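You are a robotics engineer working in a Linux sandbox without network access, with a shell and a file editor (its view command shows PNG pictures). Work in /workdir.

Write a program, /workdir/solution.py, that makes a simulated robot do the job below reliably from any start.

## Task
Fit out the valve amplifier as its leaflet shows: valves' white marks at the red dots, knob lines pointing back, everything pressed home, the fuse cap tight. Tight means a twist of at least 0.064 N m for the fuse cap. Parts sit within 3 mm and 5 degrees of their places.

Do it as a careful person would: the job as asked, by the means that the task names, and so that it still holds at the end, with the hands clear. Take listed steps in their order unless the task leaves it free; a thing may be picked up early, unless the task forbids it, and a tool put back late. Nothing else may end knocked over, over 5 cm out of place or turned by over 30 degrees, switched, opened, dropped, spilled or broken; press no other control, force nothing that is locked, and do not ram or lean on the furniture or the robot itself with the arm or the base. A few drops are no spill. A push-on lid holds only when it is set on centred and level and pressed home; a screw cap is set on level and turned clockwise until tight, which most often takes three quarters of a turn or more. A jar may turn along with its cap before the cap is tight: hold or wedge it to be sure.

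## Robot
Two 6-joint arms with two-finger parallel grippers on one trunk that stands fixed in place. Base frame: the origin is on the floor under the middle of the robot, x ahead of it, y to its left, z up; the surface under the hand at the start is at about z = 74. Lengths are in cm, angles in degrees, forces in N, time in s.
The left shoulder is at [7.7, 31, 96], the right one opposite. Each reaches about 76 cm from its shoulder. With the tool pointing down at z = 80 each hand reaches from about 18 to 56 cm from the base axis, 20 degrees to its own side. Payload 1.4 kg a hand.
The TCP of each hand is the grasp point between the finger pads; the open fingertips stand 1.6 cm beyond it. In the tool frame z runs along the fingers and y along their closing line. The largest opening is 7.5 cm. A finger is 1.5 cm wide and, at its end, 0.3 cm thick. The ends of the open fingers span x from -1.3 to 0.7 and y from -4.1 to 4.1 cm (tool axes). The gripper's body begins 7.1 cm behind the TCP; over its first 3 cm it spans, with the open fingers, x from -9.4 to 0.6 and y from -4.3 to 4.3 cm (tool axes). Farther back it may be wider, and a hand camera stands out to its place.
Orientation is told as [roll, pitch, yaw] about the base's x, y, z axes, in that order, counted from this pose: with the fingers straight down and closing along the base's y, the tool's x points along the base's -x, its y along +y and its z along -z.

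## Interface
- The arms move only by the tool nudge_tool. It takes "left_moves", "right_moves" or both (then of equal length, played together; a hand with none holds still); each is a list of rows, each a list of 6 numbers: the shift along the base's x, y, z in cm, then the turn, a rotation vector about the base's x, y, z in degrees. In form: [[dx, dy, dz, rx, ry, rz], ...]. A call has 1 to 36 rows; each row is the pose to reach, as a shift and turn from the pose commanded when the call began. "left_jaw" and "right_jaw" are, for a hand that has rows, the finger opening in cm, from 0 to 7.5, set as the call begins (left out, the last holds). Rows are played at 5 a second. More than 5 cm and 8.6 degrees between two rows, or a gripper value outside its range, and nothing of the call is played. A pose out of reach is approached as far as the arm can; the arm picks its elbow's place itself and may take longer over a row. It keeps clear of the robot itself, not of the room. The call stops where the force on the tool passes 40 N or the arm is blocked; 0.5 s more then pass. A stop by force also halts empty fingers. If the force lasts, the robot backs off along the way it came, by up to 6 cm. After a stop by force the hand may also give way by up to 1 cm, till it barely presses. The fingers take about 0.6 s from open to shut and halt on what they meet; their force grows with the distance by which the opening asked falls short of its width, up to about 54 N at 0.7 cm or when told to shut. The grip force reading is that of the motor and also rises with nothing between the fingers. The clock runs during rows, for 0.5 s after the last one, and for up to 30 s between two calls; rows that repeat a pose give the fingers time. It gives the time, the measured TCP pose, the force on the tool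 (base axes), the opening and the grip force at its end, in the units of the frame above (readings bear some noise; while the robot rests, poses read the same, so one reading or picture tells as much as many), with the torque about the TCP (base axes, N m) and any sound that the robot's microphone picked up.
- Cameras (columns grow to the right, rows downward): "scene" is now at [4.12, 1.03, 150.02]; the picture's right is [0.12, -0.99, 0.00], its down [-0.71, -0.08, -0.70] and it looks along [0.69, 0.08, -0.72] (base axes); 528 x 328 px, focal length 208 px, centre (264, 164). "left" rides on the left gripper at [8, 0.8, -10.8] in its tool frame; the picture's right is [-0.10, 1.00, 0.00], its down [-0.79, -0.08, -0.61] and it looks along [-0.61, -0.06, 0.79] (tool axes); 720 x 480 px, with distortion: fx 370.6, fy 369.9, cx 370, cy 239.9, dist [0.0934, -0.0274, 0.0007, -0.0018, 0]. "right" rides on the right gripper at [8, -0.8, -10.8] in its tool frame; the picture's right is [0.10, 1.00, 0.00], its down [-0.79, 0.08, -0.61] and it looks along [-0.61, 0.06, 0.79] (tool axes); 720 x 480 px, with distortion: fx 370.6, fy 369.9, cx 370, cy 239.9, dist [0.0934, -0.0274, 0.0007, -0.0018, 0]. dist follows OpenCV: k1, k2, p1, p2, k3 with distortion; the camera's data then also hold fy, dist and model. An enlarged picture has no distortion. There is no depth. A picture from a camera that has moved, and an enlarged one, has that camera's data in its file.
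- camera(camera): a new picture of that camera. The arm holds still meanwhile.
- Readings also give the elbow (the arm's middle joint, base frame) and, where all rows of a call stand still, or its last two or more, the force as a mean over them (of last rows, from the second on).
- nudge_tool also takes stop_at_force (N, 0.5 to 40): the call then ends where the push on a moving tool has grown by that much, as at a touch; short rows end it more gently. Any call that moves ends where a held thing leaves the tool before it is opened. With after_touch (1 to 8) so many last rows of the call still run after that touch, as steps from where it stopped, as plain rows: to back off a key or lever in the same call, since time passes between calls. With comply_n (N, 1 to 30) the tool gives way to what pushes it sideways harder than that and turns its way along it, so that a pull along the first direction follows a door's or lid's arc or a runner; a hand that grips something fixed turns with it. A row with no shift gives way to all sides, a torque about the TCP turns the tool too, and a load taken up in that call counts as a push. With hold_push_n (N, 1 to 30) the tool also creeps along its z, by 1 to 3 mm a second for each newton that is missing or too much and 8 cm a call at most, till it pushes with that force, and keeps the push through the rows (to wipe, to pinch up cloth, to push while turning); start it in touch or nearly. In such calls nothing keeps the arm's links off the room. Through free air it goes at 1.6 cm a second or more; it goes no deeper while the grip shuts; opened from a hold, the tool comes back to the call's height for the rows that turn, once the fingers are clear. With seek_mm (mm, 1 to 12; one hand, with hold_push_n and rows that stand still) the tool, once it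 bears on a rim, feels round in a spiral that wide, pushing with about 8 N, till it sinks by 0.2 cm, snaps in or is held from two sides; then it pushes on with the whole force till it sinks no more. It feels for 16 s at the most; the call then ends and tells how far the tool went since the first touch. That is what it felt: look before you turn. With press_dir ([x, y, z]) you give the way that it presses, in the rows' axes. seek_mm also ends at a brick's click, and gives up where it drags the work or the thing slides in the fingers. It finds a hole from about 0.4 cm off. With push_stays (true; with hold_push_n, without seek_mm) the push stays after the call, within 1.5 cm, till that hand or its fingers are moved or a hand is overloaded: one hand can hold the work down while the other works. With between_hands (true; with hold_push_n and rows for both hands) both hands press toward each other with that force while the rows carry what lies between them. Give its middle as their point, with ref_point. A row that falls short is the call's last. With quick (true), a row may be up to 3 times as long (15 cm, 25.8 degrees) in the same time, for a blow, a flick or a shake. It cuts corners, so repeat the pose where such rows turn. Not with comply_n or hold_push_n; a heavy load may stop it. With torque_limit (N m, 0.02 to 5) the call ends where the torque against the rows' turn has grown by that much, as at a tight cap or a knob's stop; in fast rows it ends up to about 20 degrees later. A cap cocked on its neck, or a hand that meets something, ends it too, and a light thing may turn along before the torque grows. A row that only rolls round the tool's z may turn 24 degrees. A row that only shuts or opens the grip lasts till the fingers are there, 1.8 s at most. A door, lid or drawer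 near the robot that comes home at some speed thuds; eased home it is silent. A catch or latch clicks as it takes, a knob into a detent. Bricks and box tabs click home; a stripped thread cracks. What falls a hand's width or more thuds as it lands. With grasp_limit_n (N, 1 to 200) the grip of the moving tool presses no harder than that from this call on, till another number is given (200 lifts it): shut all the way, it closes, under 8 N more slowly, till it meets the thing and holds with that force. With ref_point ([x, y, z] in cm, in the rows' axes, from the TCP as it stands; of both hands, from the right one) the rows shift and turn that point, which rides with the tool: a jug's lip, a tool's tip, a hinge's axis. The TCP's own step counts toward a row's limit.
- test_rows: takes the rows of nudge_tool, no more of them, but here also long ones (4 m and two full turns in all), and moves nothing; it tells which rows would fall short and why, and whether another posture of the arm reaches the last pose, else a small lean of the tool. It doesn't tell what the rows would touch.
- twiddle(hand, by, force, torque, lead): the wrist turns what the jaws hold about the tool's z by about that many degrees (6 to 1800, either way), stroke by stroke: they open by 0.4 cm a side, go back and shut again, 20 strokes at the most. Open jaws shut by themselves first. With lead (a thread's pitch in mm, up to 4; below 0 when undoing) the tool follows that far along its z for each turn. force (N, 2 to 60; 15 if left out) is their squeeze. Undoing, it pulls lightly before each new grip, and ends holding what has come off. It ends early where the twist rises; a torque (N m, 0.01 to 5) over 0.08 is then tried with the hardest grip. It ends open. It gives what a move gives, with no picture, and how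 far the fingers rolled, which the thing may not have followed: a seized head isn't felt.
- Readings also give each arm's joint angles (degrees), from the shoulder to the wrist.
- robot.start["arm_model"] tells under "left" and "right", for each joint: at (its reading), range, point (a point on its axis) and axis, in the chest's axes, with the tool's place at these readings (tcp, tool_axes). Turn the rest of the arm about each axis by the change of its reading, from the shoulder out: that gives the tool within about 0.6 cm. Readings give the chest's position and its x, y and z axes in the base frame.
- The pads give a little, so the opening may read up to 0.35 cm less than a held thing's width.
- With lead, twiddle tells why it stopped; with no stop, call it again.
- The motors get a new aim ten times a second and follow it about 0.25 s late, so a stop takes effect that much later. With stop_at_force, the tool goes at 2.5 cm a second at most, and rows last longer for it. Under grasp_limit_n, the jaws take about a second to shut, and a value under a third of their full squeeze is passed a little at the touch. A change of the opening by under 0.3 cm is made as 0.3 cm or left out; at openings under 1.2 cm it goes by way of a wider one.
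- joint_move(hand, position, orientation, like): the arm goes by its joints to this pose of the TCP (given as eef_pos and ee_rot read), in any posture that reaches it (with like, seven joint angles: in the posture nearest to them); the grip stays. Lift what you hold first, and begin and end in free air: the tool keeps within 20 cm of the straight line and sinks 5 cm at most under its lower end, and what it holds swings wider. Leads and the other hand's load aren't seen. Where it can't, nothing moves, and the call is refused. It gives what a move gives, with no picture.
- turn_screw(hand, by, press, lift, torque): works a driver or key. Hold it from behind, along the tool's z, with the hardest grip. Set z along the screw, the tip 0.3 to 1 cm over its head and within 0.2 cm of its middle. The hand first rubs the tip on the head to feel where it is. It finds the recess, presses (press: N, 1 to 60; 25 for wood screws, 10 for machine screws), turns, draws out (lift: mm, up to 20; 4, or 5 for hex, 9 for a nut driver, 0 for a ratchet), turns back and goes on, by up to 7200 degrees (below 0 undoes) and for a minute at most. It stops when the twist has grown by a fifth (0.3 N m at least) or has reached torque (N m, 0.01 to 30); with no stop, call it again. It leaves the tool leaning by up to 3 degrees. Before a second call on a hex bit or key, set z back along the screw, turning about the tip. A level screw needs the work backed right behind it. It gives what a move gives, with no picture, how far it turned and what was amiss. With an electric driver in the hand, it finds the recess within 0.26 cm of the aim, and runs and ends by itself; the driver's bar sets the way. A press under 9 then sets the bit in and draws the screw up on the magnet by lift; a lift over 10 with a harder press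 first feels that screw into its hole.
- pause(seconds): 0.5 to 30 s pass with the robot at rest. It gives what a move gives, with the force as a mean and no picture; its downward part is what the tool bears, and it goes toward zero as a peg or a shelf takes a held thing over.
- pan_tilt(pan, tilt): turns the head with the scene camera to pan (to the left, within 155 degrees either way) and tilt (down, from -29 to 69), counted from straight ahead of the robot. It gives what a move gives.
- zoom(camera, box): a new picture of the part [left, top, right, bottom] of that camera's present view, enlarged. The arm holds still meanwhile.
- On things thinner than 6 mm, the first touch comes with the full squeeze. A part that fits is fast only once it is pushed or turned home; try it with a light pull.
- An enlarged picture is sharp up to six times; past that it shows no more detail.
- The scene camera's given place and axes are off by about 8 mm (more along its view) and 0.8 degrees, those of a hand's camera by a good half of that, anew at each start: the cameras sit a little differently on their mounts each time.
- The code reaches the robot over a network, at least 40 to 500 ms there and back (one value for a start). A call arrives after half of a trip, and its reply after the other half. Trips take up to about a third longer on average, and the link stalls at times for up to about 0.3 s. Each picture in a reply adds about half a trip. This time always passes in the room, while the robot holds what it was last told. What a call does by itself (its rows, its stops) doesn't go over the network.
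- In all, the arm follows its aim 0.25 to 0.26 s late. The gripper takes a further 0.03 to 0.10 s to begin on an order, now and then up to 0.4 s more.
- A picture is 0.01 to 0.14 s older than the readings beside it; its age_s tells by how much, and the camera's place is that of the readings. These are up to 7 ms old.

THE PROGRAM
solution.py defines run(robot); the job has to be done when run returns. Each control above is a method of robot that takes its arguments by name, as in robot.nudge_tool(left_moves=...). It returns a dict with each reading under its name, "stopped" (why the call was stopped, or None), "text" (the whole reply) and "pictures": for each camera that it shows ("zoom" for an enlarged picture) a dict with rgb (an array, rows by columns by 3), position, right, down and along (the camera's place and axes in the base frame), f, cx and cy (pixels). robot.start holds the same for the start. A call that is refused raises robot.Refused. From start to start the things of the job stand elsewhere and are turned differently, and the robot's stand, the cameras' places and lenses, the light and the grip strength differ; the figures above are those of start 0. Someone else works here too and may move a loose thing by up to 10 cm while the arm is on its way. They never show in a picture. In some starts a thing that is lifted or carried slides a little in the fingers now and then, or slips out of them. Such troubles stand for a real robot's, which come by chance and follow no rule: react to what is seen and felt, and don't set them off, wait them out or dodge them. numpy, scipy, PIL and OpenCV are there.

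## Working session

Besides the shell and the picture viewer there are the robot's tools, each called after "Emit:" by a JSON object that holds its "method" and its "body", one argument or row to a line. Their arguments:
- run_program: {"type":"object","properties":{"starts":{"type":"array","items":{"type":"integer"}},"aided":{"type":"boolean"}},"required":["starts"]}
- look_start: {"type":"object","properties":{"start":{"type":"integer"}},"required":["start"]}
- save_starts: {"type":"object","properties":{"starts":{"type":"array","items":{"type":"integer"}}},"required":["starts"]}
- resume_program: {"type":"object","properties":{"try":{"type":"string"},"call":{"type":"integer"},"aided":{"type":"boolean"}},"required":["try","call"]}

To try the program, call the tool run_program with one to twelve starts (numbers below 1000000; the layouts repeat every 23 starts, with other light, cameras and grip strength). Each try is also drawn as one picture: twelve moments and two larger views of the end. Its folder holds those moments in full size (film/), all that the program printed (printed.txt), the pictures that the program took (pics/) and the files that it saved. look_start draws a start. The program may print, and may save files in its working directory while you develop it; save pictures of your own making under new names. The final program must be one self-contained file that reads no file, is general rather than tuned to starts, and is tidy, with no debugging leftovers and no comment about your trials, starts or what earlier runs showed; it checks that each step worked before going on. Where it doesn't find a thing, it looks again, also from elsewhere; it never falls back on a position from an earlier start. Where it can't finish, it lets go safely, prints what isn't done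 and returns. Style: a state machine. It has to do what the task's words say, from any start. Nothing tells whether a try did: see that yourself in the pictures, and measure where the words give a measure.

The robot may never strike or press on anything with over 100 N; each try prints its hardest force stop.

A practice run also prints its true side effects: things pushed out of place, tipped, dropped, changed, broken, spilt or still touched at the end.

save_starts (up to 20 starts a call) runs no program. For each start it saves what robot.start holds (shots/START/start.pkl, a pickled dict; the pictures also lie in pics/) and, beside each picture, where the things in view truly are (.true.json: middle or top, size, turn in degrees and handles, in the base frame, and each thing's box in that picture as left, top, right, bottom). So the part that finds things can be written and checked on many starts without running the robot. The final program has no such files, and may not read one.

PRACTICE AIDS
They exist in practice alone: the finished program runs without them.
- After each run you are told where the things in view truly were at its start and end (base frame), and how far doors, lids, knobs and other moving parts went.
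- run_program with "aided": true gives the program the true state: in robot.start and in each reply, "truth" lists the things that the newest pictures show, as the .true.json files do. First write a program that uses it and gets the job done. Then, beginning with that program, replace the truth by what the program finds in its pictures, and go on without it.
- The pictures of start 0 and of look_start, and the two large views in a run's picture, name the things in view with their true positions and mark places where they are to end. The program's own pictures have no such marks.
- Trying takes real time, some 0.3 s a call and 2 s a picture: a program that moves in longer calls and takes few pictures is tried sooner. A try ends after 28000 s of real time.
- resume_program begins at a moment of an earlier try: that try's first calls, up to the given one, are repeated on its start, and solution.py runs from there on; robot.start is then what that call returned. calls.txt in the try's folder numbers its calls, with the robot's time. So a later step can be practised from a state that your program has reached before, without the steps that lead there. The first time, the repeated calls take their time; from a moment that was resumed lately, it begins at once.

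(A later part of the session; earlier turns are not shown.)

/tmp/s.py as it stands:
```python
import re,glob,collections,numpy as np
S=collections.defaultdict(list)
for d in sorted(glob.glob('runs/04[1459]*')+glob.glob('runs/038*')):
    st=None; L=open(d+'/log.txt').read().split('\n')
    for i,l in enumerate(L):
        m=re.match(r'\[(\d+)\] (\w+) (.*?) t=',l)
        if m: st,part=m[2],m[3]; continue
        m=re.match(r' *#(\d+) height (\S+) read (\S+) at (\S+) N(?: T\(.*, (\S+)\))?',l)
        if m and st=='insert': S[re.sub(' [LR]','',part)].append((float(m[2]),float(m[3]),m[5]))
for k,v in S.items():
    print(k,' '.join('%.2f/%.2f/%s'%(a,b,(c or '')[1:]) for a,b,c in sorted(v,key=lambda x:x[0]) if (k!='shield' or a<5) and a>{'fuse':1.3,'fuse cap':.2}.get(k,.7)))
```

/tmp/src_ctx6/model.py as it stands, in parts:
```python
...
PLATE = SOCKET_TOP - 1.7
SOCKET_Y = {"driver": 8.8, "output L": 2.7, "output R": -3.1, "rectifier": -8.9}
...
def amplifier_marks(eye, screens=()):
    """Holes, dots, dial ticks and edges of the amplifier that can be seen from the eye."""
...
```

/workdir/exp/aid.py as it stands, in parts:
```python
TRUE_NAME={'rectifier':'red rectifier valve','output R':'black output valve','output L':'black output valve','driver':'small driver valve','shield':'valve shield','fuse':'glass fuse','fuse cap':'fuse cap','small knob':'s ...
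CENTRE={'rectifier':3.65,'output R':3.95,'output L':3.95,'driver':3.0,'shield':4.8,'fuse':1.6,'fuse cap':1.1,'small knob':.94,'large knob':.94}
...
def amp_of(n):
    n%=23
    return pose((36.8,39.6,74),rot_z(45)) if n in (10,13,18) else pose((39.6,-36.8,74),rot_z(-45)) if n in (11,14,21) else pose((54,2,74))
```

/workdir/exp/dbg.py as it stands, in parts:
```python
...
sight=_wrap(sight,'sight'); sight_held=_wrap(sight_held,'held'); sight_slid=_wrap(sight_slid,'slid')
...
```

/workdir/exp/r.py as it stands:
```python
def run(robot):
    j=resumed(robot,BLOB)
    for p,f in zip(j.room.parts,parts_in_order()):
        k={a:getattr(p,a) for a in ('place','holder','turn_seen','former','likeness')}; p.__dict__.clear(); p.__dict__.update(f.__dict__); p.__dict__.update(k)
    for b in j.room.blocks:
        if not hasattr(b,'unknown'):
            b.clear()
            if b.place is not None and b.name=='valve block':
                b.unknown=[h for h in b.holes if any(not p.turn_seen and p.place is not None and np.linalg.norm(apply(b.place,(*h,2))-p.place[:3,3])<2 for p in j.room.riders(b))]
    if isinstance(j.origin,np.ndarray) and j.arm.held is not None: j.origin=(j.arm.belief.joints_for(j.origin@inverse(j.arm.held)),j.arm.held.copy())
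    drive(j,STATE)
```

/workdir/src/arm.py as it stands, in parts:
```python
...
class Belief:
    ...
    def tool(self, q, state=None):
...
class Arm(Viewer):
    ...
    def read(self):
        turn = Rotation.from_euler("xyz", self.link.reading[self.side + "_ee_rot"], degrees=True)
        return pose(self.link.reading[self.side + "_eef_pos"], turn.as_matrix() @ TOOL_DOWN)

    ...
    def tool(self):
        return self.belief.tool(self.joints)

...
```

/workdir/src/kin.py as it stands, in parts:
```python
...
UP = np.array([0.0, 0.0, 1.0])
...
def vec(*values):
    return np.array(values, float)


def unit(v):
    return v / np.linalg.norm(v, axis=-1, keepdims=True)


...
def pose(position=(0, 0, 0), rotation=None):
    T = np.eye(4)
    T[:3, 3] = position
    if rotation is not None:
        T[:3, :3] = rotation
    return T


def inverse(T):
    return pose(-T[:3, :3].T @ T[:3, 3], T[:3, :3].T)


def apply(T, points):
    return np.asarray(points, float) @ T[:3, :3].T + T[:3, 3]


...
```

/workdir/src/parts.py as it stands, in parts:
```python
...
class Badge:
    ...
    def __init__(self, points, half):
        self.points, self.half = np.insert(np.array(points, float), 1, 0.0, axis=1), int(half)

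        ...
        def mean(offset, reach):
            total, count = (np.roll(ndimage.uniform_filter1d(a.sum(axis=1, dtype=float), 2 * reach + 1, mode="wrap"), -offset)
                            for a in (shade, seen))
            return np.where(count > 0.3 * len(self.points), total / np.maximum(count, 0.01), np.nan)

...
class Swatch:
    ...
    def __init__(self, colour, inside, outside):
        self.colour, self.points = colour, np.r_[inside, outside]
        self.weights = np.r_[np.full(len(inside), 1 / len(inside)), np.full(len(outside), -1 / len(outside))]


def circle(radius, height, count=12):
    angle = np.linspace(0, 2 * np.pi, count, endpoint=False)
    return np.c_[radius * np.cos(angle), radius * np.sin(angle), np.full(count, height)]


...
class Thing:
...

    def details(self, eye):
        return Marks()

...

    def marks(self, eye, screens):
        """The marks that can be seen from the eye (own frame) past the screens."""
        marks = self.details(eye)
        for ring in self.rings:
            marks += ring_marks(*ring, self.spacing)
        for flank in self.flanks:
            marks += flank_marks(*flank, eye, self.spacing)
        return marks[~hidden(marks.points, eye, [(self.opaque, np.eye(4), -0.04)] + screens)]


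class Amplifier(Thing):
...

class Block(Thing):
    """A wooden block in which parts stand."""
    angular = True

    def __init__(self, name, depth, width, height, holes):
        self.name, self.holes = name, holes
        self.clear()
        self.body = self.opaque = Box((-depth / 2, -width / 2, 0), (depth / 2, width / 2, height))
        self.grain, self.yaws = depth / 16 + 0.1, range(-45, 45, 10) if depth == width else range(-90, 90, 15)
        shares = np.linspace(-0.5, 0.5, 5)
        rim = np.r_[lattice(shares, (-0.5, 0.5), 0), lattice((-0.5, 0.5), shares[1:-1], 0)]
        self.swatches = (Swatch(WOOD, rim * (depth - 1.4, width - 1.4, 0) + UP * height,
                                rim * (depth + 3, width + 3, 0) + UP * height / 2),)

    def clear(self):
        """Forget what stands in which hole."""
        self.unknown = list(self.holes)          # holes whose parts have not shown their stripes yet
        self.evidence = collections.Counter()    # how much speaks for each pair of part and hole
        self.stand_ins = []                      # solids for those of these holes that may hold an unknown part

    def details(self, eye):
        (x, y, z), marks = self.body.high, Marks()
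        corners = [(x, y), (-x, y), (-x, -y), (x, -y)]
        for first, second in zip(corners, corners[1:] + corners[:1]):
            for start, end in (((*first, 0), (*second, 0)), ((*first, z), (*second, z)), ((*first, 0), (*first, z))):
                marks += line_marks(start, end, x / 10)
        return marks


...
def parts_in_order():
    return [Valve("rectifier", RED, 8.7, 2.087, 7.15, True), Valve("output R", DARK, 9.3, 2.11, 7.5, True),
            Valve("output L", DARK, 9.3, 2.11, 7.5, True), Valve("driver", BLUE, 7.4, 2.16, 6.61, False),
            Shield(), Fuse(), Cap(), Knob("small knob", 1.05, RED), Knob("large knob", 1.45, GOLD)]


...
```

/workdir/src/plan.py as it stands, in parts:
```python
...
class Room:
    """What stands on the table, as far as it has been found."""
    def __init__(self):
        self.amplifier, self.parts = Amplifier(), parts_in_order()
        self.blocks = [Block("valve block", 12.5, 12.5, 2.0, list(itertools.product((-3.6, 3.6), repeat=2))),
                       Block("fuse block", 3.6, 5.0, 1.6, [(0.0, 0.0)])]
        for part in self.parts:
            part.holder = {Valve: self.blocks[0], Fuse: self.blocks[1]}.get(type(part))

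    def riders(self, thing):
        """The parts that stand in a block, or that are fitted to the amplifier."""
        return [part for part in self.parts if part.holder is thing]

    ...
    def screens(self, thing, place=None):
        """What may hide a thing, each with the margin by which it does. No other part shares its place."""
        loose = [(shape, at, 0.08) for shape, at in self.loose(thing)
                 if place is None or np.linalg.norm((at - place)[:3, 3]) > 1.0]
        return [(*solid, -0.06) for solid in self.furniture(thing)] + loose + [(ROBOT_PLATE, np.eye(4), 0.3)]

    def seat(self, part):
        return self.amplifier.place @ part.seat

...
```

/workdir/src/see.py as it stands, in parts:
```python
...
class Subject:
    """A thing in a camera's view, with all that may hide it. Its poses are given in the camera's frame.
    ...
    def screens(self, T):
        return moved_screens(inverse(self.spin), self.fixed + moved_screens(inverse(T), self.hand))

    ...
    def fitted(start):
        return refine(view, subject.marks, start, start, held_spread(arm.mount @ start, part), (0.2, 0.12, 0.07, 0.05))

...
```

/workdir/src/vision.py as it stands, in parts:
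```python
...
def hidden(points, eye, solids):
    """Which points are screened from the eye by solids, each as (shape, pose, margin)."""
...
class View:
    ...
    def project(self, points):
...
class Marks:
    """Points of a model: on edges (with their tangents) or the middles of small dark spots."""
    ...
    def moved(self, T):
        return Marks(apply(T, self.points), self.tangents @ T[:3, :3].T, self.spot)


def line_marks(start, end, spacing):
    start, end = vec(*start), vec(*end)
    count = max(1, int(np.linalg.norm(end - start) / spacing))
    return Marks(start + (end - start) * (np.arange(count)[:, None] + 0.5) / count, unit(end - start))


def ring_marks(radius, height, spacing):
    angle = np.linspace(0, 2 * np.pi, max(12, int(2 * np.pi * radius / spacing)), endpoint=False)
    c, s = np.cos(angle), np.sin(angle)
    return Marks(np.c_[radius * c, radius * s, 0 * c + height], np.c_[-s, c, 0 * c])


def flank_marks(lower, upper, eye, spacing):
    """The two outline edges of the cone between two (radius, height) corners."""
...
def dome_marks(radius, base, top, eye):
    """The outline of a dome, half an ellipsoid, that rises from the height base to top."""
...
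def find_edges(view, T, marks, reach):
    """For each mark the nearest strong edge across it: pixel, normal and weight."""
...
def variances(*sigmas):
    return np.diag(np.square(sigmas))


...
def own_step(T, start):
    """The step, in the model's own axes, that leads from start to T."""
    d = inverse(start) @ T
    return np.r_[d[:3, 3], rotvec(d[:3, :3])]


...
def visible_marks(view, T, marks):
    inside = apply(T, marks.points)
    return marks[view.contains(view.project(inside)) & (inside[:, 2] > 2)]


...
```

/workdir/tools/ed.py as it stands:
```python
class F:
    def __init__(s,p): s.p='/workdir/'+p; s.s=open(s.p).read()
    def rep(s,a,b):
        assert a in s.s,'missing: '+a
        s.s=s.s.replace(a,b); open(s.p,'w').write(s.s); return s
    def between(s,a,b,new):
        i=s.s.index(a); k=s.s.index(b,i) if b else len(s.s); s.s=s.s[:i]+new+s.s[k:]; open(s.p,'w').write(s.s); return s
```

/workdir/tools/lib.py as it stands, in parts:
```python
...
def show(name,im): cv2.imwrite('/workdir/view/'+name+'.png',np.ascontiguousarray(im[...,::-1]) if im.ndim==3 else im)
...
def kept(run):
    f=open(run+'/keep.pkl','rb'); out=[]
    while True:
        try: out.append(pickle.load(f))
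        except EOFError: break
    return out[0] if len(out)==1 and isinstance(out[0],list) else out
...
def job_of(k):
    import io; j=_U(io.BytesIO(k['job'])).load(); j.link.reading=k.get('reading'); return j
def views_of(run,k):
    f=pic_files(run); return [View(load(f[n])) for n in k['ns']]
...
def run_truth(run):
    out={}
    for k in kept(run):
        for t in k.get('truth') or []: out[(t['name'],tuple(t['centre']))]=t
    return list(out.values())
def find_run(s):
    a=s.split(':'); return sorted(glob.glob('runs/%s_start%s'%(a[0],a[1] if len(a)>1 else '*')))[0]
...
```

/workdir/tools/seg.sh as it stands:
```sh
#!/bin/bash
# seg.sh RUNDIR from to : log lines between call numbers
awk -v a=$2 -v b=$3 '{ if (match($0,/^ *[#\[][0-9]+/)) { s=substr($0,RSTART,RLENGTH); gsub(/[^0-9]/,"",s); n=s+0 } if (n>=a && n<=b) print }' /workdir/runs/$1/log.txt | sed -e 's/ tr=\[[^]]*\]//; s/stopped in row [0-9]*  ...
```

```bash
cd /workdir && cat > tools/g2.py <<'EOF'
exec(open('/workdir/tools/lib.py').read())
MODE=['own']
_marks=Subject.marks
def marks(s,T):
    m=_marks(s,T)
    for r in getattr(s,'riders',()):
        more=_marks(r,T@r.thing.seat); z=more.points[:,2]
        m+=more[(z>=0)&(z<2.2)][::MODE[1]].moved(r.thing.seat)
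    return m
Subject.marks=marks
_init=Subject.__init__
def init(s,thing,expected,viewer,room):
    _init(s,thing,expected,viewer,room)
    if thing is room.amplifier and MODE[0]=='collar': s.riders=[Subject(v,expected@v.seat,viewer,room) for v in room.riders(thing)[:3]]
Subject.__init__=init
rows=[]
for run in sorted(glob.glob('runs/04[459]*')):
    K=kept(run); st=None; first=False
    for k in K:
        if k['kind']=='state': st=k['name']; first=True
        if k['kind']=='sight' and k['name']=='amplifier' and st=='align' and first:
            j=job_of(k)
            if j.part.name!='shield' or j.gate!=1: continue
            first=False
            t=[t for t in k['reading'].get('truth') or [] if t['name']=='valve shield']; r=[t for t in run_truth(run) if 0]
            v=views_of(run,k)[0]; out=[]
            n=int(run.split('start')[1]); A=amp_of(n)@pose((-.2,.1,0))
            if not t: continue
            true=apply(inverse(A),t[0]['centre'])-vec(0,SOCKET_Y['driver'],PLATE)
            for mode in (['none'],['own'],['collar',1],['collar',3]):
                MODE[:]=mode; j=job_of(k); arm=j.arm
                fit=sight(arm,v,j.room.amplifier,j.room) if mode[0]!='none' else None
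                est=apply(inverse(j.room.seat(j.part))@arm.tool@arm.held,(0,0,4.8))
                out.append(est-true); 
                print(mode[0][:4],'%.2f/%3d'%(fit.support,fit.count) if fit else run[5:]+' %d'%k['ns'][0],est-true,end=' | ')
            print(); rows.append(out)
rows=np.array(rows); print('mean',rows.mean(0)); print('std',rows.std(0))
EOF
python3 tools/g2.py
```

```text
none 044_start105 261 [-0.02  0.03 -0.07] | own 0.82/ 33 [ 0.05 -0.01 -0.02] | coll 0.62/594 [-0.03  0.07 -0.05] | coll 0.60/221 [ 0.    0.05 -0.1 ] | 
none 044_start106 255 [ 0.07 -0.05  0.  ] | own 0.93/ 30 [ 0.01 -0.07  0.09] | coll 0.64/520 [-0.21  0.07  0.07] | coll 0.68/194 [-0.08  0.01 -0.05] | 
none 044_start80 277 [0.08 0.01 0.  ] | own 0.79/ 14 [ 0.04  0.07 -0.01] | coll 0.53/314 [ 0.07  0.09 -0.1 ] | coll 0.53/116 [ 0.07  0.09 -0.1 ] | 
none 044_start97 242 [0.01 0.25 0.04] | own 0.70/ 25 [-0.29  0.1  -0.08] | coll 0.68/616 [-0.01  0.09 -0.05] | coll 0.67/222 [-0.02  0.1  -0.05] | 
none 045_start100 256 [ 0.16  0.32 -0.06] | own 0.47/ 22 [ 0.16  0.33 -0.06] | coll 0.67/540 [ 0.1   0.13 -0.04] | coll 0.66/192 [ 0.11  0.13 -0.05] | 
none 045_start100 271 [-0.06  0.47  0.07] | own 0.83/ 17 [-0.09  0.47  0.03] | coll 0.66/509 [-0.05  0.18  0.01] | coll 0.61/180 [-0.11  0.22  0.06] | 
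none 045_start100 283 [-0.1   0.27  0.1 ] | own 0.53/ 15 [-0.04  0.22  0.18] | coll 0.67/486 [-0.03  0.14  0.07] | coll 0.63/171 [-0.07  0.18  0.11] | 
none 045_start100 295 [0.08 0.33 0.26] | own 0.50/ 17 [0.08 0.28 0.25] | coll 0.67/538 [-0.    0.16  0.09] | coll 0.65/191 [-0.02  0.18  0.1 ] | 
none 045_start100 305 [0.01 0.08 0.25] | own 0.62/ 16 [0.02 0.11 0.24] | coll 0.67/509 [0.01 0.13 0.12] | coll 0.66/180 [0.   0.14 0.14] | 
none 045_start101 257 [ 0.11  0.07 -0.03] | own 0.70/ 28 [0.08 0.05 0.02] | coll 0.65/628 [ 0.07  0.05 -0.13] | coll 0.63/229 [ 0.06  0.06 -0.12] | 
none 045_start104 240 [0.21 0.02 0.06] | own 0.75/ 25 [0.14 0.12 0.12] | coll 0.59/620 [0.04 0.14 0.  ] | coll 0.59/223 [ 0.06  0.14 -0.02] | 
none 045_start107 260 [ 0.12  0.02 -0.  ] | own 0.80/ 24 [0.09 0.05 0.07] | coll 0.62/618 [-0.05  0.12  0.04] | coll 0.61/223 [-0.02  0.11  0.01] | 
none 045_start108 267 [-0.01  0.07  0.09] | own 0.80/ 29 [-0.02  0.05  0.06] | coll 0.69/590 [-0.01  0.05 -0.08] | coll 0.66/217 [-0.01  0.05 -0.08] | 
none 045_start98 259 [0.05 0.31 0.03] | own 0.79/ 29 [ 0.03  0.06 -0.02] | coll 0.66/604 [-0.02  0.11 -0.07] | coll 0.64/221 [ 0.03  0.08 -0.14] | 
none 049_start100 226 [-0.01  0.31  0.11] | own 0.66/ 21 [-0.14  0.36 -0.  ] | coll 0.68/551 [-0.05  0.11  0.04] | coll 0.68/196 [-0.04  0.1   0.03] | 
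none 049_start102 289 [0.1  0.17 0.14] | own 0.62/ 42 [0.06 0.06 0.11] | coll 0.64/618 [-0.01  0.15  0.12] | coll 0.63/237 [0.03 0.1  0.04] | 
none 049_start109 313 [-0.01  0.23 -0.13] | own 0.67/ 24 [-0.12  0.29 -0.25] | coll 0.68/721 [-0.01  0.13 -0.15] | coll 0.69/256 [-0.02  0.14 -0.15] | 
none 049_start110 261 [-0.03  0.01  0.06] | own 0.78/ 28 [ 0.07 -0.03  0.05] | coll 0.56/501 [-0.04  0.08  0.06] | coll 0.54/187 [-0.04  0.09  0.06] | 
none 049_start111 329 [-0.13  0.47 -0.16] | own 0.38/ 48 [-0.13  0.47 -0.16] | coll 0.63/766 [ 0.1   0.08 -0.22] | coll 0.54/287 [ 0.09  0.13 -0.21] | 
none 049_start111 365 [-0.12  0.52 -0.09] | own 0.37/ 57 [-0.12  0.52 -0.09] | coll 0.66/760 [ 0.02  0.17 -0.06] | coll 0.56/288 [-0.03  0.25 -0.06] | 
none 049_start111 407 [-0.22  0.37 -0.04] | own 0.42/ 58 [-0.22  0.37 -0.04] | coll 0.64/760 [-0.11  0.19  0.03] | coll 0.53/292 [-0.15  0.26 -0.  ] | 
none 049_start112 283 [0.   0.26 0.04] | own 0.64/ 27 [ 0.07  0.14 -0.01] | coll 0.59/618 [ 0.04  0.17 -0.02] | coll 0.60/223 [ 0.11  0.13 -0.09] | 
none 049_start113 285 [ 0.04 -0.    0.06] | own 0.92/ 12 [ 0.03 -0.01  0.06] | coll 0.64/346 [-0.01  0.05 -0.01] | coll 0.61/123 [ 0.02  0.04 -0.04] | 
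none 049_start114 276 [0.05 0.28 0.06] | own 0.85/ 23 [0.12 0.14 0.01] | coll 0.70/599 [ 0.07  0.13 -0.1 ] | coll 0.67/214 [ 0.08  0.13 -0.11] | 
mean [[ 0.02  0.2   0.03]
 [-0.01  0.17  0.02]
 [-0.    0.12 -0.02]
 [ 0.    0.12 -0.03]]
std [[0.1  0.17 0.1 ]
 [0.11 0.17 0.11]
 [0.07 0.04 0.09]
 [0.07 0.06 0.09]]
```

```bash
cd /workdir && cat > /tmp/e.py <<'EOF'
exec(open('/workdir/tools/ed.py').read())
p=F('src/parts.py')
p.rep('''    def marks(self, eye, screens):
        return amplifier_marks(eye, screens)
''','''    def __init__(self, valves):
        self.valves = valves

    def marks(self, eye, screens):
        """Its own marks, and the collars of the valves that hide so many of these once they are fitted."""
        collars = Marks()
        for valve in self.valves:
            if valve.holder is self:
                collars += valve.collar_marks(eye - valve.seat[:3, 3]).moved(valve.seat)
        return amplifier_marks(eye, screens) + collars[~hidden(collars.points, eye, screens)]
''')
p.rep('''    def details(self, eye):
        marks = dome_marks(''','''    def collar_marks(self, eye):
        marks = ring_marks(1.46, 0.0, 0.3) + flank_marks((1.46, 0.05), (1.46, 2.05), eye, 0.25)
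        return sum((line_marks((-1.474, y, 0.25), (-1.474, y, 1.85), 0.3) for y in (-0.21, 0.21)), marks)

    def details(self, eye):
        marks = dome_marks(''')
q=F('src/plan.py')
q.rep('''        self.amplifier, self.parts = Amplifier(), parts_in_order()
''','''        self.parts = parts_in_order()
        self.amplifier = Amplifier([part for part in self.parts if isinstance(part, Valve)])
''')
q.between('''        loose = [(shape, at, 0.08) for shape, at in self.loose(thing)''','''        return [(*solid, -0.06)''','''        own = [part.body for part in self.riders(thing) if thing is self.amplifier and isinstance(part, Valve)]
        loose = [(shape, at, -0.04 if shape in own else 0.08) for shape, at in self.loose(thing)
                 if place is None or np.linalg.norm((at - place)[:3, 3]) > 1.0]
''')
l=F('tools/lib.py')
l.rep("j.link.reading=k.get('reading'); return j","j.link.reading=k.get('reading'); j.room.amplifier.valves=j.room.parts[:4]; return j")
r=F('exp/r.py')
r.rep("    for b in j.room.blocks:","    j.room.amplifier.valves=j.room.parts[:4]\n    for b in j.room.blocks:")
EOF
python3 /tmp/e.py; cat > tools/g2.py <<'EOF'
exec(open('/workdir/tools/lib.py').read())
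want=sys.argv[1]; rows=[]; sup=[]
for run in sorted(glob.glob('runs/04[459]*')):
    K=kept(run); st=None; first=False
    for k in K:
        if k['kind']=='state': st=k['name']; first=True
        if k['kind']=='sight' and k['name']=='amplifier' and st=='align' and first:
            j=job_of(k)
            if j.part.name!=want or j.gate!=len(j.part.gates)-1: continue
            first=False
            t=[t for t in k['reading'].get('truth') or [] if t['name']==TRUE_NAME[want]]
            v=views_of(run,k)[0]; out=[]; s=''
            n=int(run.split('start')[1]); A=amp_of(n)@pose((-.2,0,0))
            if not t: continue
            true=min((apply(inverse(A@j.part.seat),x['centre']) for x in t),key=np.linalg.norm)
            for mode in ('own','collar'):
                j=job_of(k); arm=j.arm
                if mode=='own': j.room.amplifier.valves=[]
                fit=sight(arm,v,j.room.amplifier,j.room)
                est=apply(inverse(j.room.seat(j.part))@arm.tool@arm.held,(0,0,CENTRE[want]))
                out.append(est-true); sup.append(fit.support)
                s+='%s %.2f/%3d %s | '%(mode[:4],fit.support,fit.count,est-true)
            if len(sys.argv)>2: print(run[5:],k['ns'][0],s)
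            rows.append(out)
rows=np.array(rows); sup=np.reshape(sup,(-1,2)); print(want,len(rows),'mean',*rows.mean(0),'std',*rows.std(0),'diff',(rows[:,1]-rows[:,0]).mean(0),(rows[:,1]-rows[:,0]).std(0),'sup',sup.mean(0),sup.min(0))
EOF
python3 tools/g2.py shield v; for p in fuse driver "output L" "small knob" "fuse cap"; do python3 tools/g2.py "$p"; done
```

```text
044_start105 261 own 0.48/ 43 [-0.02 -0.07 -0.07] | coll 0.64/140 [ 0.02 -0.06 -0.15] | 
044_start106 255 own 0.75/ 40 [ 0.01 -0.17  0.09] | coll 0.64/128 [-0.06 -0.13 -0.04] | 
044_start80 277 own 0.80/ 15 [ 0.04 -0.03 -0.01] | coll 0.60/ 52 [ 0.08 -0.02 -0.12] | 
044_start97 242 own 0.47/ 36 [0.01 0.15 0.04] | coll 0.70/133 [-0.02  0.01 -0.07] | 
045_start100 256 own 0.67/ 27 [ 0.17 -0.01  0.  ] | coll 0.64/121 [ 0.09  0.05 -0.04] | 
045_start100 271 own 0.48/ 27 [-0.06  0.36  0.06] | coll 0.65/109 [-0.14  0.16  0.1 ] | 
045_start100 283 own 0.42/ 24 [-0.1   0.17  0.09] | coll 0.64/103 [-0.09  0.1   0.17] | 
045_start100 295 own 0.42/ 31 [0.08 0.23 0.25] | coll 0.66/125 [-0.06  0.13  0.17] | 
045_start100 305 own 0.62/ 26 [0.01 0.01 0.23] | coll 0.61/110 [-0.04  0.07  0.2 ] | 
045_start101 257 own 0.56/ 39 [ 0.09 -0.05  0.02] | coll 0.66/139 [ 0.04 -0.03 -0.13] | 
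045_start104 240 own 0.54/ 36 [0.13 0.01 0.1 ] | coll 0.60/134 [ 0.05  0.03 -0.04] | 
045_start107 260 own 0.58/ 36 [ 0.09 -0.06  0.07] | coll 0.62/134 [ 0.03 -0.02 -0.06] | 
045_start108 267 own 0.67/ 42 [-0.01 -0.06  0.07] | coll 0.70/138 [-0.03 -0.05 -0.08] | 
045_start98 259 own 0.62/ 40 [ 0.03 -0.04 -0.01] | coll 0.64/139 [-0.09  0.04 -0.02] | 
049_start100 226 own 0.41/ 34 [-0.01  0.21  0.11] | coll 0.59/126 [-0.09  0.04  0.08] | 
049_start102 289 own 0.54/ 63 [ 0.05 -0.04  0.11] | coll 0.63/164 [-0.06  0.08  0.15] | 
049_start109 313 own 0.49/ 37 [-0.01  0.13 -0.13] | coll 0.69/154 [-0.11  0.12 -0.08] | 
049_start110 261 own 0.59/ 37 [ 0.05 -0.14  0.06] | coll 0.52/118 [-0.04 -0.02  0.05] | 
049_start111 329 own 0.35/ 62 [-0.13  0.37 -0.16] | coll 0.44/182 [-0.13  0.37 -0.16] | 
049_start111 365 own 0.31/ 70 [-0.12  0.42 -0.09] | coll 0.49/186 [-0.12  0.42 -0.09] | 
049_start111 407 own 0.46/ 70 [-0.22  0.27 -0.04] | coll 0.54/188 [-0.16  0.16  0.01] | 
049_start112 283 own 0.43/ 40 [0.   0.16 0.04] | coll 0.59/138 [-0.01  0.13  0.02] | 
049_start113 285 own 0.85/ 13 [ 0.03 -0.11  0.06] | coll 0.71/ 52 [-0.01 -0.05 -0.07] | 
049_start114 276 own 0.62/ 35 [0.12 0.03 0.01] | coll 0.62/131 [-0.03  0.1  -0.01] | 
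shield 24 mean [0.01 0.07 0.04] [-0.04  0.07 -0.01] std [0.09 0.17 0.09] [0.07 0.12 0.1 ] diff [-0.05 -0.   -0.05] [0.06 0.09 0.07] sup [0.55 0.62] [0.31 0.44]
fuse 17 mean [-0.02 -0.02 -0.04] [-0.01 -0.01 -0.05] std [0.05 0.03 0.03] [0.05 0.03 0.03] diff [ 0.01  0.   -0.01] [0. 0. 0.] sup [0.81 0.8 ] [0.75 0.73]
driver 18 mean [-0.04 -0.02  0.04] [ 0.03  0.   -0.  ] std [0.07 0.04 0.06] [0.06 0.02 0.06] diff [ 0.06  0.02 -0.04] [0.05 0.03 0.03] sup [0.69 0.71] [0.52 0.6 ]
output L 20 mean [-0.03 -0.01  0.11] [ 0.01 -0.01  0.07] std [0.07 0.05 0.07] [0.07 0.05 0.08] diff [ 0.04  0.01 -0.04] [0.03 0.02 0.03] sup [0.69 0.7 ] [0.55 0.52]
small knob 17 mean [-0.04 -0.02 -0.03] [-0.04 -0.02 -0.04] std [0.04 0.04 0.03] [0.04 0.04 0.03] diff [ 0.    0.   -0.01] [0. 0. 0.] sup [0.86 0.78] [0.83 0.71]
fuse cap 17 mean [-0.04 -0.02 -0.03] [-0.03 -0.02 -0.03] std [0.03 0.03 0.03] [0.03 0.03 0.03] diff [ 0.  0. -0.] [0. 0. 0.] sup [0.8  0.76] [0.74 0.7 ]
```

```bash
cd /workdir && cat > /tmp/s.py <<'EOF'
exec(open('/workdir/tools/lib.py').read())
ims=[]
for r,n in (('049:111',329),('049:110',261)):
    run=find_run(r); k=[k for k in kept(run) if k['kind']=='sight' and k['ns']==[n] and k['name']=='amplifier'][0]
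    j=job_of(k); arm=j.arm; v=views_of(run,k)[0]; room=j.room
    E=inverse(arm.camera)@room.amplifier.place; S=Subject(room.amplifier,E,arm,room)
    fit=S.fit(v,variances(.4,.4,.4,1,1,1)); print(fit.support,fit.count,own_step(fit.T,E))
    m=visible_marks(v,fit.T,S.marks(fit.T)); e=m[m.spot==0]; found,nrm,w=find_edges(v,fit.T,e,0.07); px=v.project(apply(fit.T,e.points))
    Z=2.2; im=cv2.resize(v.rgb[:215,90:700].astype(np.uint8),None,fx=Z,fy=Z,interpolation=cv2.INTER_CUBIC)
    for p,f,ww in zip(px,found,w):
        ok=ww>.3 and np.linalg.norm(p-f)<1
        cv2.circle(im,tuple(np.round((p-(90,0)+.5)*Z-.5).astype(int)),2,(0,255,0) if ok else (255,0,0) if ww>.3 else (0,100,255),-1)
    for p in v.project(apply(fit.T,m[m.spot>0].points)): cv2.circle(im,tuple(np.round((p-(90,0)+.5)*Z-.5).astype(int)),2,(255,0,255),-1)
    ims.append(im)
show('a',np.vstack(ims))
EOF
python3 /tmp/s.py
```

```text
0.6527988857693142 180 [-0.15  0.2   0.11 -0.8  -0.48 -0.51]
0.576271186440678 118 [-0.06  0.07  0.13  0.44 -0.22  0.05]
```

View /workdir/view/a.png

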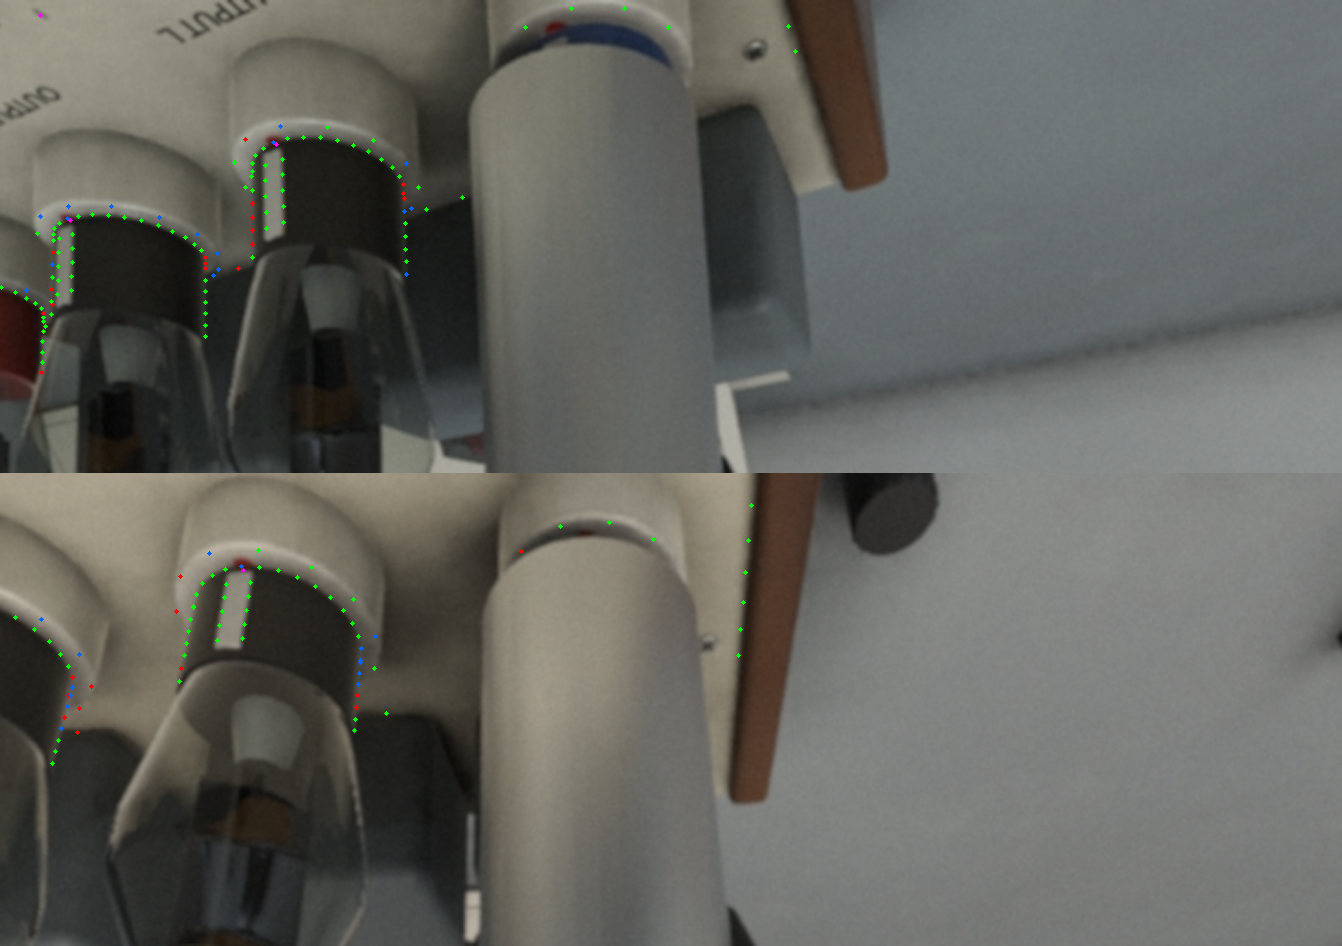

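```bash
cd /workdir && cat > /tmp/e.py <<'EOF'
exec(open('/workdir/tools/ed.py').read())
p=F('src/parts.py')
p.between('''        collars = Marks()
''','''

class Block''','''        marks = amplifier_marks(eye, screens)
        for valve in self.valves:
            if valve.holder is self:
                collar = valve.collar_marks(eye - valve.seat[:3, 3]).moved(valve.seat)
                solids = [(shape, at, -0.04 if shape is valve.body else margin) for shape, at, margin in screens]
                marks += collar[~hidden(collar.points, eye, solids)]
        return marks
''')
p.between('''    def collar_marks(self, eye):''','''    def details(self, eye):
        marks = dome''','''    def collar_marks(self, eye):
        marks = flank_marks((1.46, 0.05), (1.46, 2.05), eye, SP)
        for y, z in ((-0.21, 0.0), (0.21, self.collar)):
            marks += ring_marks(1.46, z, SP) + line_marks((-1.474, y, 0.25), (-1.474, y, 1.85), SP)
        return marks

''')
q=F('src/plan.py')
q.between('''        own = [part.body''','''                 if place is None or''','''        loose = [(shape, at, 0.08) for shape, at in self.loose(thing)
''')
g=F('tools/g2.py'); g.rep("want=sys.argv[1];","SP=float(os.environ.get('SP',.12)); want=sys.argv[1];")
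EOF
python3 /tmp/e.py; SP=0.12 python3 tools/g2.py shield v | cut -c1-16,52-; SP=0.07 python3 tools/g2.py shield;  SP=0.2 python3 tools/g2.py shield; for p in fuse driver "output L" "small knob"; do python3 tools/g2.py "$p"; done
```

```text
044_start105 261 coll 0.63/379 [ 0.02 -0.06 -0.2 ] | 
044_start106 255 coll 0.61/335 [-0.05 -0.1  -0.08] | 
044_start80 277 coll 0.63/188 [ 0.03  0.01 -0.16] | 
044_start97 242 coll 0.69/373 [-0.02 -0.01 -0.11] | 
045_start100 256 coll 0.68/332 [ 0.17 -0.   -0.19] | 
045_start100 271 coll 0.63/314 [-0.16  0.18  0.03] | 
045_start100 283 coll 0.63/299 [-0.09  0.1   0.06] | 
045_start100 295ll 0.65/335 [-0.07  0.12  0.16] | 
045_start100 305ll 0.63/312 [-0.01  0.05  0.15] | 
045_start101 257 coll 0.66/387 [ 0.06 -0.05 -0.16] | 
045_start104 240ll 0.61/378 [ 0.07  0.02 -0.03] | 
045_start107 260 coll 0.66/373 [ 0.01 -0.02 -0.03] | 
045_start108 267 coll 0.66/364 [-0.01 -0.05 -0.1 ] | 
045_start98 259 coll 0.72/373 [ 0.01 -0.02 -0.2 ] | 
049_start100 226 coll 0.65/339 [-0.06  0.01  0.04] | 
049_start102 289 coll 0.65/393 [-0.11  0.13  0.13] | 
049_start109 313 coll 0.68/427 [ 0.05 -0.02 -0.23] | 
049_start110 261 coll 0.59/317 [ 0.07 -0.09 -0.12] | 
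049_start111 329 coll 0.68/470 [ 0.1  -0.02 -0.24] | 
049_start111 365 coll 0.70/475 [ 0.08  0.   -0.17] | 
049_start111 407 coll 0.67/473 [-0.04  0.04 -0.11] | 
049_start112 283 coll 0.67/374 [ 0.08  0.04 -0.14] | 
049_start113 285 coll 0.70/195 [-0.02 -0.05 -0.1 ] | 
049_start114 276ll 0.66/365 [ 0.08  0.02 -0.13] | 
shield 24 mean [08] std [0.11 0.17 0.11] [0.07 0.07 0.12] diff [ 0.01 -0.06 -0.1 ] [0.11 0.15 0.07] sup [0.68 0.66] [0.37 0.59]
shield 24 mean [-0.01  0.07  0.02] [ 0.01  0.   -0.09] std [0.11 0.17 0.11] [0.08 0.06 0.11] diff [ 0.01 -0.07 -0.12] [0.13 0.16 0.07] sup [0.68 0.67] [0.37 0.6 ]
shield 24 mean [-0.01  0.07  0.02] [-0.01  0.03 -0.06] std [0.11 0.17 0.11] [0.08 0.08 0.11] diff [-0.   -0.04 -0.09] [0.09 0.12 0.07] sup [0.68 0.64] [0.37 0.55]
fuse 17 mean [-0.02 -0.02 -0.04] [ 0.01 -0.01 -0.07] std [0.05 0.03 0.03] [0.06 0.03 0.04] diff [ 0.02  0.   -0.03] [0.01 0.   0.01] sup [0.85 0.72] [0.79 0.63]
driver 18 mean [-0.03 -0.02  0.05] [ 0.05 -0.01 -0.04] std [0.08 0.04 0.1 ] [0.06 0.04 0.05] diff [ 0.08  0.   -0.09] [0.07 0.04 0.08] sup [0.71 0.67] [0.49 0.54]
output L 20 mean [-0.02 -0.01  0.11] [ 0.01 -0.01  0.07] std [0.07 0.05 0.07] [0.07 0.06 0.09] diff [ 0.04  0.   -0.03] [0.02 0.02 0.07] sup [0.7  0.67] [0.53 0.5 ]
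small knob 17 mean [-0.04 -0.02 -0.03] [-0.02 -0.03 -0.05] std [0.04 0.04 0.03] [0.04 0.04 0.03] diff [ 0.02 -0.   -0.02] [0.01 0.01 0.01] sup [0.91 0.76] [0.87 0.66]
```

```bash
cd /workdir && cat > /tmp/s.py <<'EOF'
exec(open('/workdir/tools/lib.py').read())
SP=.12; R=collections.defaultdict(list)
for run in sorted(glob.glob('runs/04[59]*')):
    st=None; n=0
    for k in kept(run):
        if k['kind']=='state': st=k['name']
        if k['kind']=='sight' and k['name']=='amplifier' and st in('check',) and k['count']>100 and k['support']>.8:
            j=job_of(k); room=j.room; arm=j.arm; v=views_of(run,k)[0]; T=k['T']
            for valve in room.riders(room.amplifier)[:3]:
                Tv=T@valve.seat; S=Subject(valve,Tv,arm,room); eye=inverse(Tv)[:3,3]
                sc=S.screens(Tv)+[(valve.body,np.eye(4),-.04)]
                for name,m in (('base',ring_marks(1.46,0,.12)),('top',ring_marks(1.46,valve.collar,.12)),('flank',flank_marks((1.46,.1),(1.46,2),eye,.12))):
                    m=visible_marks(v,Tv,m[~hidden(m.points,eye,sc)])
                    if len(m)<6: continue
                    f,nr,w=find_edges(v,Tv,m,.15); px=v.project(apply(Tv,m.points)); miss=((f-px)*nr).sum(1)
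                    dz=((v.project(apply(Tv,m.points+UP*.01))-px)*nr).sum(1)/.01; dr=((v.project(apply(Tv,m.points+unit(m.points*(1,1,0))*.01))-px)*nr).sum(1)/.01
                    sc_=v.focal[0]/apply(Tv,m.points)[:,2]
                    R[name,valve.name[:4]]+=list(np.c_[miss/sc_,dz/sc_,dr/sc_,w][w>.5])
for k,a in sorted(R.items()):
    a=np.array(a); x=optimize.least_squares(lambda x:a[:,0]-a[:,1:3]@x,[0,0],loss='cauchy',f_scale=.03)
    print(k,len(a),'dz,dr',np.round(x.x,3),'res',np.round(np.percentile(np.abs(x.fun),[50,80]),3),'raw',np.round(np.percentile(np.abs(a[:,0]),[50,80]),3))
EOF
python3 /tmp/s.py
```

```text
('base', 'outp') 2813 dz,dr [ 0.01 -0.05] res [0.02 0.04] raw [0.04 0.06]
('base', 'rect') 1206 dz,dr [ 0.02 -0.04] res [0.02 0.04] raw [0.04 0.06]
('flank', 'outp') 1749 dz,dr [6027132.92      -0.01] res [0.04 0.09] raw [0.05 0.08]
('flank', 'rect') 821 dz,dr [-2176068.91       -0.01] res [0.02 0.06] raw [0.03 0.06]
('top', 'outp') 2620 dz,dr [ 0.03 -0.08] res [0.02 0.04] raw [0.07 0.1 ]
('top', 'rect') 1123 dz,dr [ 0.08 -0.04] res [0.03 0.07] raw [0.08 0.11]
```

```bash
cd /workdir && cat > /tmp/e.py <<'EOF'
exec(open('/workdir/tools/ed.py').read())
p=F('src/parts.py')
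p.between('''    def collar_marks(self, eye):''','''    def details(self, eye):
        marks = dome''','''    def collar_marks(self, eye):
        marks = flank_marks((1.45, 0.1), (1.45, 2.0), eye, self.spacing)
        for y, z in ((-0.21, 0.01), (0.21, self.collar + 0.04)):
            marks += ring_marks(1.41, z, self.spacing) + line_marks((-1.474, y, 0.25), (-1.474, y, 1.85), self.spacing)
        return marks

''')
p.rep("-0.04 if shape is valve.body","-0.09 if shape is valve.body")
EOF
python3 /tmp/e.py; python3 tools/g2.py shield v | sed 's/own[^|]*|//'; for p in fuse driver "output L" "small knob"; do python3 tools/g2.py "$p"; done
```

```text
044_start105 261  coll 0.74/368 [ 0.04 -0.07 -0.13] | 
044_start106 255  coll 0.68/325 [-0.02 -0.12 -0.02] | 
044_start80 277  coll 0.76/177 [ 0.05 -0.01 -0.09] | 
044_start97 242  coll 0.78/359 [ 0.   -0.03 -0.07] | 
045_start100 256  coll 0.74/321 [ 0.2  -0.03 -0.13] | 
045_start100 271  coll 0.72/299 [-0.01  0.06 -0.03] | 
045_start100 283  coll 0.71/285 [0.01 0.02 0.03] | 
045_start100 295  coll 0.75/322 [ 0.1  -0.01  0.  ] | 
045_start100 305  coll 0.76/299 [ 0.1  -0.03  0.05] | 
045_start101 257  coll 0.75/369 [ 0.03 -0.06 -0.12] | 
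045_start104 240  coll 0.65/364 [ 0.08 -0.02 -0.06] | 
045_start107 260  coll 0.70/359 [ 0.01 -0.04 -0.01] | 
045_start108 267  coll 0.79/353 [-0.02 -0.06 -0.08] | 
045_start98 259  coll 0.80/362 [ 0.01 -0.03 -0.11] | 
049_start100 226  coll 0.73/327 [ 0.04 -0.07 -0.03] | 
049_start102 289  coll 0.76/384 [0.03 0.02 0.07] | 
049_start109 313  coll 0.82/415 [ 0.06 -0.04 -0.21] | 
049_start110 261  coll 0.71/306 [ 0.08 -0.09 -0.05] | 
049_start111 329  coll 0.79/452 [ 0.07  0.01 -0.14] | 
049_start111 365  coll 0.75/453 [ 0.03  0.04 -0.06] | 
049_start111 407  coll 0.74/458 [-0.02  0.02 -0.06] | 
049_start112 283  coll 0.69/366 [ 0.08  0.03 -0.07] | 
049_start113 285  coll 0.76/186 [ 0.01 -0.06 -0.04] | 
049_start114 276  coll 0.75/353 [ 0.07  0.02 -0.11] | 
shield 24 mean [-0.01  0.07  0.02] [ 0.04 -0.02 -0.06] std [0.11 0.17 0.11] [0.05 0.04 0.06] diff [ 0.05 -0.1  -0.09] [0.1  0.15 0.07] sup [0.68 0.74] [0.37 0.65]
fuse 17 mean [-0.02 -0.02 -0.04] [-0.01 -0.02 -0.05] std [0.05 0.03 0.03] [0.05 0.03 0.03] diff [ 0.   -0.   -0.01] [0.01 0.   0.01] sup [0.85 0.8 ] [0.79 0.75]
driver 18 mean [-0.03 -0.02  0.05] [0.02 0.   0.01] std [0.08 0.04 0.1 ] [0.05 0.03 0.06] diff [ 0.05  0.02 -0.04] [0.05 0.02 0.08] sup [0.71 0.7 ] [0.49 0.61]
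output L 20 mean [-0.02 -0.01  0.11] [ 0.01 -0.    0.08] std [0.07 0.05 0.07] [0.07 0.05 0.08] diff [ 0.03  0.01 -0.03] [0.02 0.01 0.02] sup [0.7  0.73] [0.53 0.61]
small knob 17 mean [-0.04 -0.02 -0.03] [-0.03 -0.02 -0.04] std [0.04 0.04 0.03] [0.04 0.04 0.03] diff [ 0.01  0.   -0.01] [0.01 0.   0.01] sup [0.91 0.82] [0.87 0.76]
```

```bash
cd /workdir && cat > /tmp/s.py <<'EOF'
exec(open('/workdir/tools/lib.py').read())
room=Room(); eye=vec(-15,0,15)
for t in [room.amplifier]+room.blocks+room.parts: print(t.name,len(t.marks(eye,[])))
EOF
python3 /tmp/s.py; W=200 tools/seg.sh 049_start109 0 75 | grep -v "nudge\|joint\|pan_t" | grep -v "measure \(outp\|driver\)" | cut -c1-150 | head -70
```

```text
amplifier 238
valve block 106
fuse block 141
rectifier 399
output R 409
output L 409
driver 385
shield 211
fuse 222
fuse cap 107
small knob 202
large knob 273
[0] prepare None 
[0] find_amplifier None 
 #3 outlook scene eye=[ 3.31 -0.65 148.37]
 #6 outlook scene eye=[ 3.31 0.69 148.38]
 #7 measure amplifier guess=[54.84 2.82] -> [54.08 3.03] 1 s=0.96/379 like=0.93 m=1 0.7s
[7] survey None 
 #10 outlook scene eye=[ 2.43 1.16 150.04]
 #11 measure amplifier guess=[54.08 3.03] -> [54.11 3.03] 1 s=0.96/379 like=0.91 m=1 0.0s
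 #12 measure valve block guess=[ 53.16 -18.78] -> [ 53.54 -18.79] -4 s=0.94/129 like=0.71 m=1 0.4s
 #13 measure rectifier guess=[ 49.68 -22.11] -> [ 49.72 -22.16] 38 s=0.60/383 like=0.00 m=-1 0.2s
 #13 measure rectifier guess=[ 50.22 -14.93] -> [ 50.26 -14.99] 23 s=0.74/381 like=0.00 m=-1 0.2s
 #13 measure rectifier guess=[ 56.86 -22.65] -> [ 56.91 -22.7 ] -45 s=0.77/355 like=0.00 m=-1 0.2s
 #13 measure rectifier guess=[ 57.4 -15.47] -> [ 57.44 -15.53] -6 s=0.73/271 like=0.00 m=1 0.2s
 #13 measure rectifier guess=[ 57.4 -15.47] -> [ 57.44 -15.53] -6 s=0.73/271 like=0.00 m=1 0.2s
 #14 measure fuse block guess=[53.04 25.82] -> [53.34 25.84] -1 s=0.42/167 like=0.97 m=0 0.3s
 #15 measure fuse block guess=[53.04 25.5 ] -> [53.37 26.01] 9 s=0.98/167 like=1.00 m=1 0.3s
 #16 measure fuse guess=[53.37 26.01] -> [53.35 26.02] 9 s=0.84/133 like=0.00 m=1 0.0s
 #16 measure fuse guess=[53.37 26.01] -> [53.35 26.02] 9 s=0.84/133 like=0.00 m=1 0.0s
 #17 measure shield guess=[ 65.79 -16.84] -> [ 65.65 -18.31] 1 s=0.33/181 like=-0.17 m=0 0.2s
 #18 measure shield guess=[45.87 -5.05] -> [45.84 -6.2 ] 1 s=0.25/184 like=-0.19 m=0 0.1s
 #19 measure shield guess=[ 66.07 -14.74] -> [ 67. -13.66] 1 s=0.29/188 like=-0.21 m=0 0.1s
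 #20 measure shield guess=[68.98 22.19] -> [68.93 22.34] 1 s=0.86/213 like=0.99 m=1 0.0s
 #21 measure fuse cap guess=[41.43 17.1 ] -> [41.31 17.05] 1 s=0.95/107 like=1.00 m=1 0.0s
 #22 measure small knob guess=[ 35.81 -18.36] -> [ 36.09 -18.65] -69* s=0.92/212 like=0.96 m=1 0.0s
 #23 measure large knob guess=[34.88 12.83] -> [35.22 13.25] 76* s=0.90/284 like=0.99 m=1 0.2s
[23] search None 
[23] choose None 
[23] inspect rectifier 
 #27 sight amplifier 0.97/376 dtool=[-0.07 1.12 0.08 0.05 -1.52 3.25] 0.8s
 #29 sight amplifier 0.92/337 dtool=[-0.12 0.04 0. 0.04 0.14 0.3 ] 0.1s
 #31 sight amplifier 0.75/53 dtool=[-0.12 0.03 0.15 0.15 -0.07 -0.16] 0.0s
 #31 outlook right eye=[ 42.95 -13.55 94.05]
 #32 measure rectifier guess=[ 57.4 -15.47] -> [ 57.49 -15.54] -4 s=0.62/200 like=0.00 m=0 0.3s
 #32 measure rectifier guess=[ 57.4 -15.47] -> [ 57.49 -15.54] -4 s=0.62/200 like=0.00 m=0 0.3s
 #36 sight amplifier 0.82/94 dtool=[-0.03 0.01 -0.06 0.06 -0.01 -0.04] 0.0s
 #36 outlook right eye=[ 42.83 -15.88 93.21]
 #37 measure rectifier guess=[ 57.4 -15.47] -> [ 57.43 -15.5 ] -4 s=0.59/201 like=0.00 m=0 0.2s
 #37 measure rectifier guess=[ 57.4 -15.47] -> [ 57.43 -15.5 ] -4 s=0.59/201 like=0.00 m=0 0.2s
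 #41 outlook right eye=[ 43.2 -12.4 93.93]
 #42 measure rectifier guess=[ 57.4 -15.47] -> [ 57.33 -15.43] -4 s=0.68/226 like=0.00 m=0 0.3s
 #42 measure rectifier guess=[ 57.4 -15.47] -> [ 57.33 -15.43] -4 s=0.68/226 like=0.00 m=0 0.3s
 #46 sight amplifier 0.26/154 dtool=[ 0. -0. -0. -0. -0. -0.] 0.4s
 #46 outlook right eye=[ 54.99 -32.42 91.51]
 #47 measure rectifier guess=[ 57.4 -15.47] -> [ 57.29 -15.29] -4 s=0.60/106 like=0.00 m=0 0.2s
 #47 measure rectifier guess=[ 57.4 -15.47] -> [ 57.29 -15.29] -4 s=0.60/106 like=0.00 m=0 0.2s
 #51 sight amplifier 0.93/56 dtool=[ 0.03 -0.07 0.06 0.1 -0.06 -0.28] 0.0s
 #51 outlook right eye=[ 43.06 -14.92 93.66]
 #52 measure rectifier guess=[ 57.4 -15.47] -> [ 57.48 -15.5 ] -4 s=0.57/190 like=0.00 m=0 0.2s
 #52 measure rectifier guess=[ 57.4 -15.47] -> [ 57.48 -15.5 ] -4 s=0.57/190 like=0.00 m=0 0.2s
 #56 outlook right eye=[ 56.72 -14.78 99.65]
 #57 measure rectifier guess=[ 57.4 -15.47] -> [ 57.17 -15.93] -150 s=0.62/228 like=0.00 m=0 0.2s
 #57 measure rectifier guess=[ 57.4 -15.47] -> [ 57.17 -15.93] -150 s=0.62/228 like=0.00 m=0 0.2s
 #61 sight amplifier 0.27/155 dtool=[-0. 0. -0. -0. -0. 0.] 0.4s
 #61 outlook right eye=[ 54.87 -32.53 91.24]
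 #62 measure rectifier guess=[ 57.4 -15.47] -> [ 57.3 -15.18] -4 s=0.53/105 like=0.00 m=0 0.2s
 #62 measure rectifier guess=[ 57.4 -15.47] -> [ 57.3 -15.18] -4 s=0.53/105 like=0.00 m=0 0.2s
TROUBLE inspect rectifier Trouble('its stripe is not to be seen')
[62] recover rectifier 
[66] survey rectifier 
 #70 outlook scene eye=[ 2.42 1.24 150.04]
 #71 measure amplifier guess=[54.08 3.03] -> [54.1 3.04] 1 s=0.94/379 like=0.93 m=1 0.0s
 #72 measure valve block guess=[ 53.16 -18.78] -> [ 53.53 -18.79] -4 s=0.93/129 like=0.70 m=1 0.4s
 #73 measure rectifier guess=[ 49.67 -22.11] -> [ 49.72 -22.15] -2 s=0.50/381 like=0.00 m=0 0.2s
 #73 measure rectifier guess=[ 50.21 -14.93] -> [ 50.28 -14.99] 23 s=0.68/381 like=0.00 m=-1 0.2s
 #73 measure rectifier guess=[ 56.85 -22.65] -> [ 56.9 -22.7] -45 s=0.76/357 like=0.00 m=-1 0.2s
 #73 measure rectifier guess=[ 57.39 -15.47] -> [ 57.43 -15.53] -8 s=0.72/287 like=0.00 m=0 0.2s
 #73 measure rectifier guess=[ 57.39 -15.47] -> [ 57.43 -15.53] -8 s=0.72/287 like=0.00 m=0 0.2s
[73] search rectifier 
[73] choose rectifier 
[73] inspect rectifier 
```

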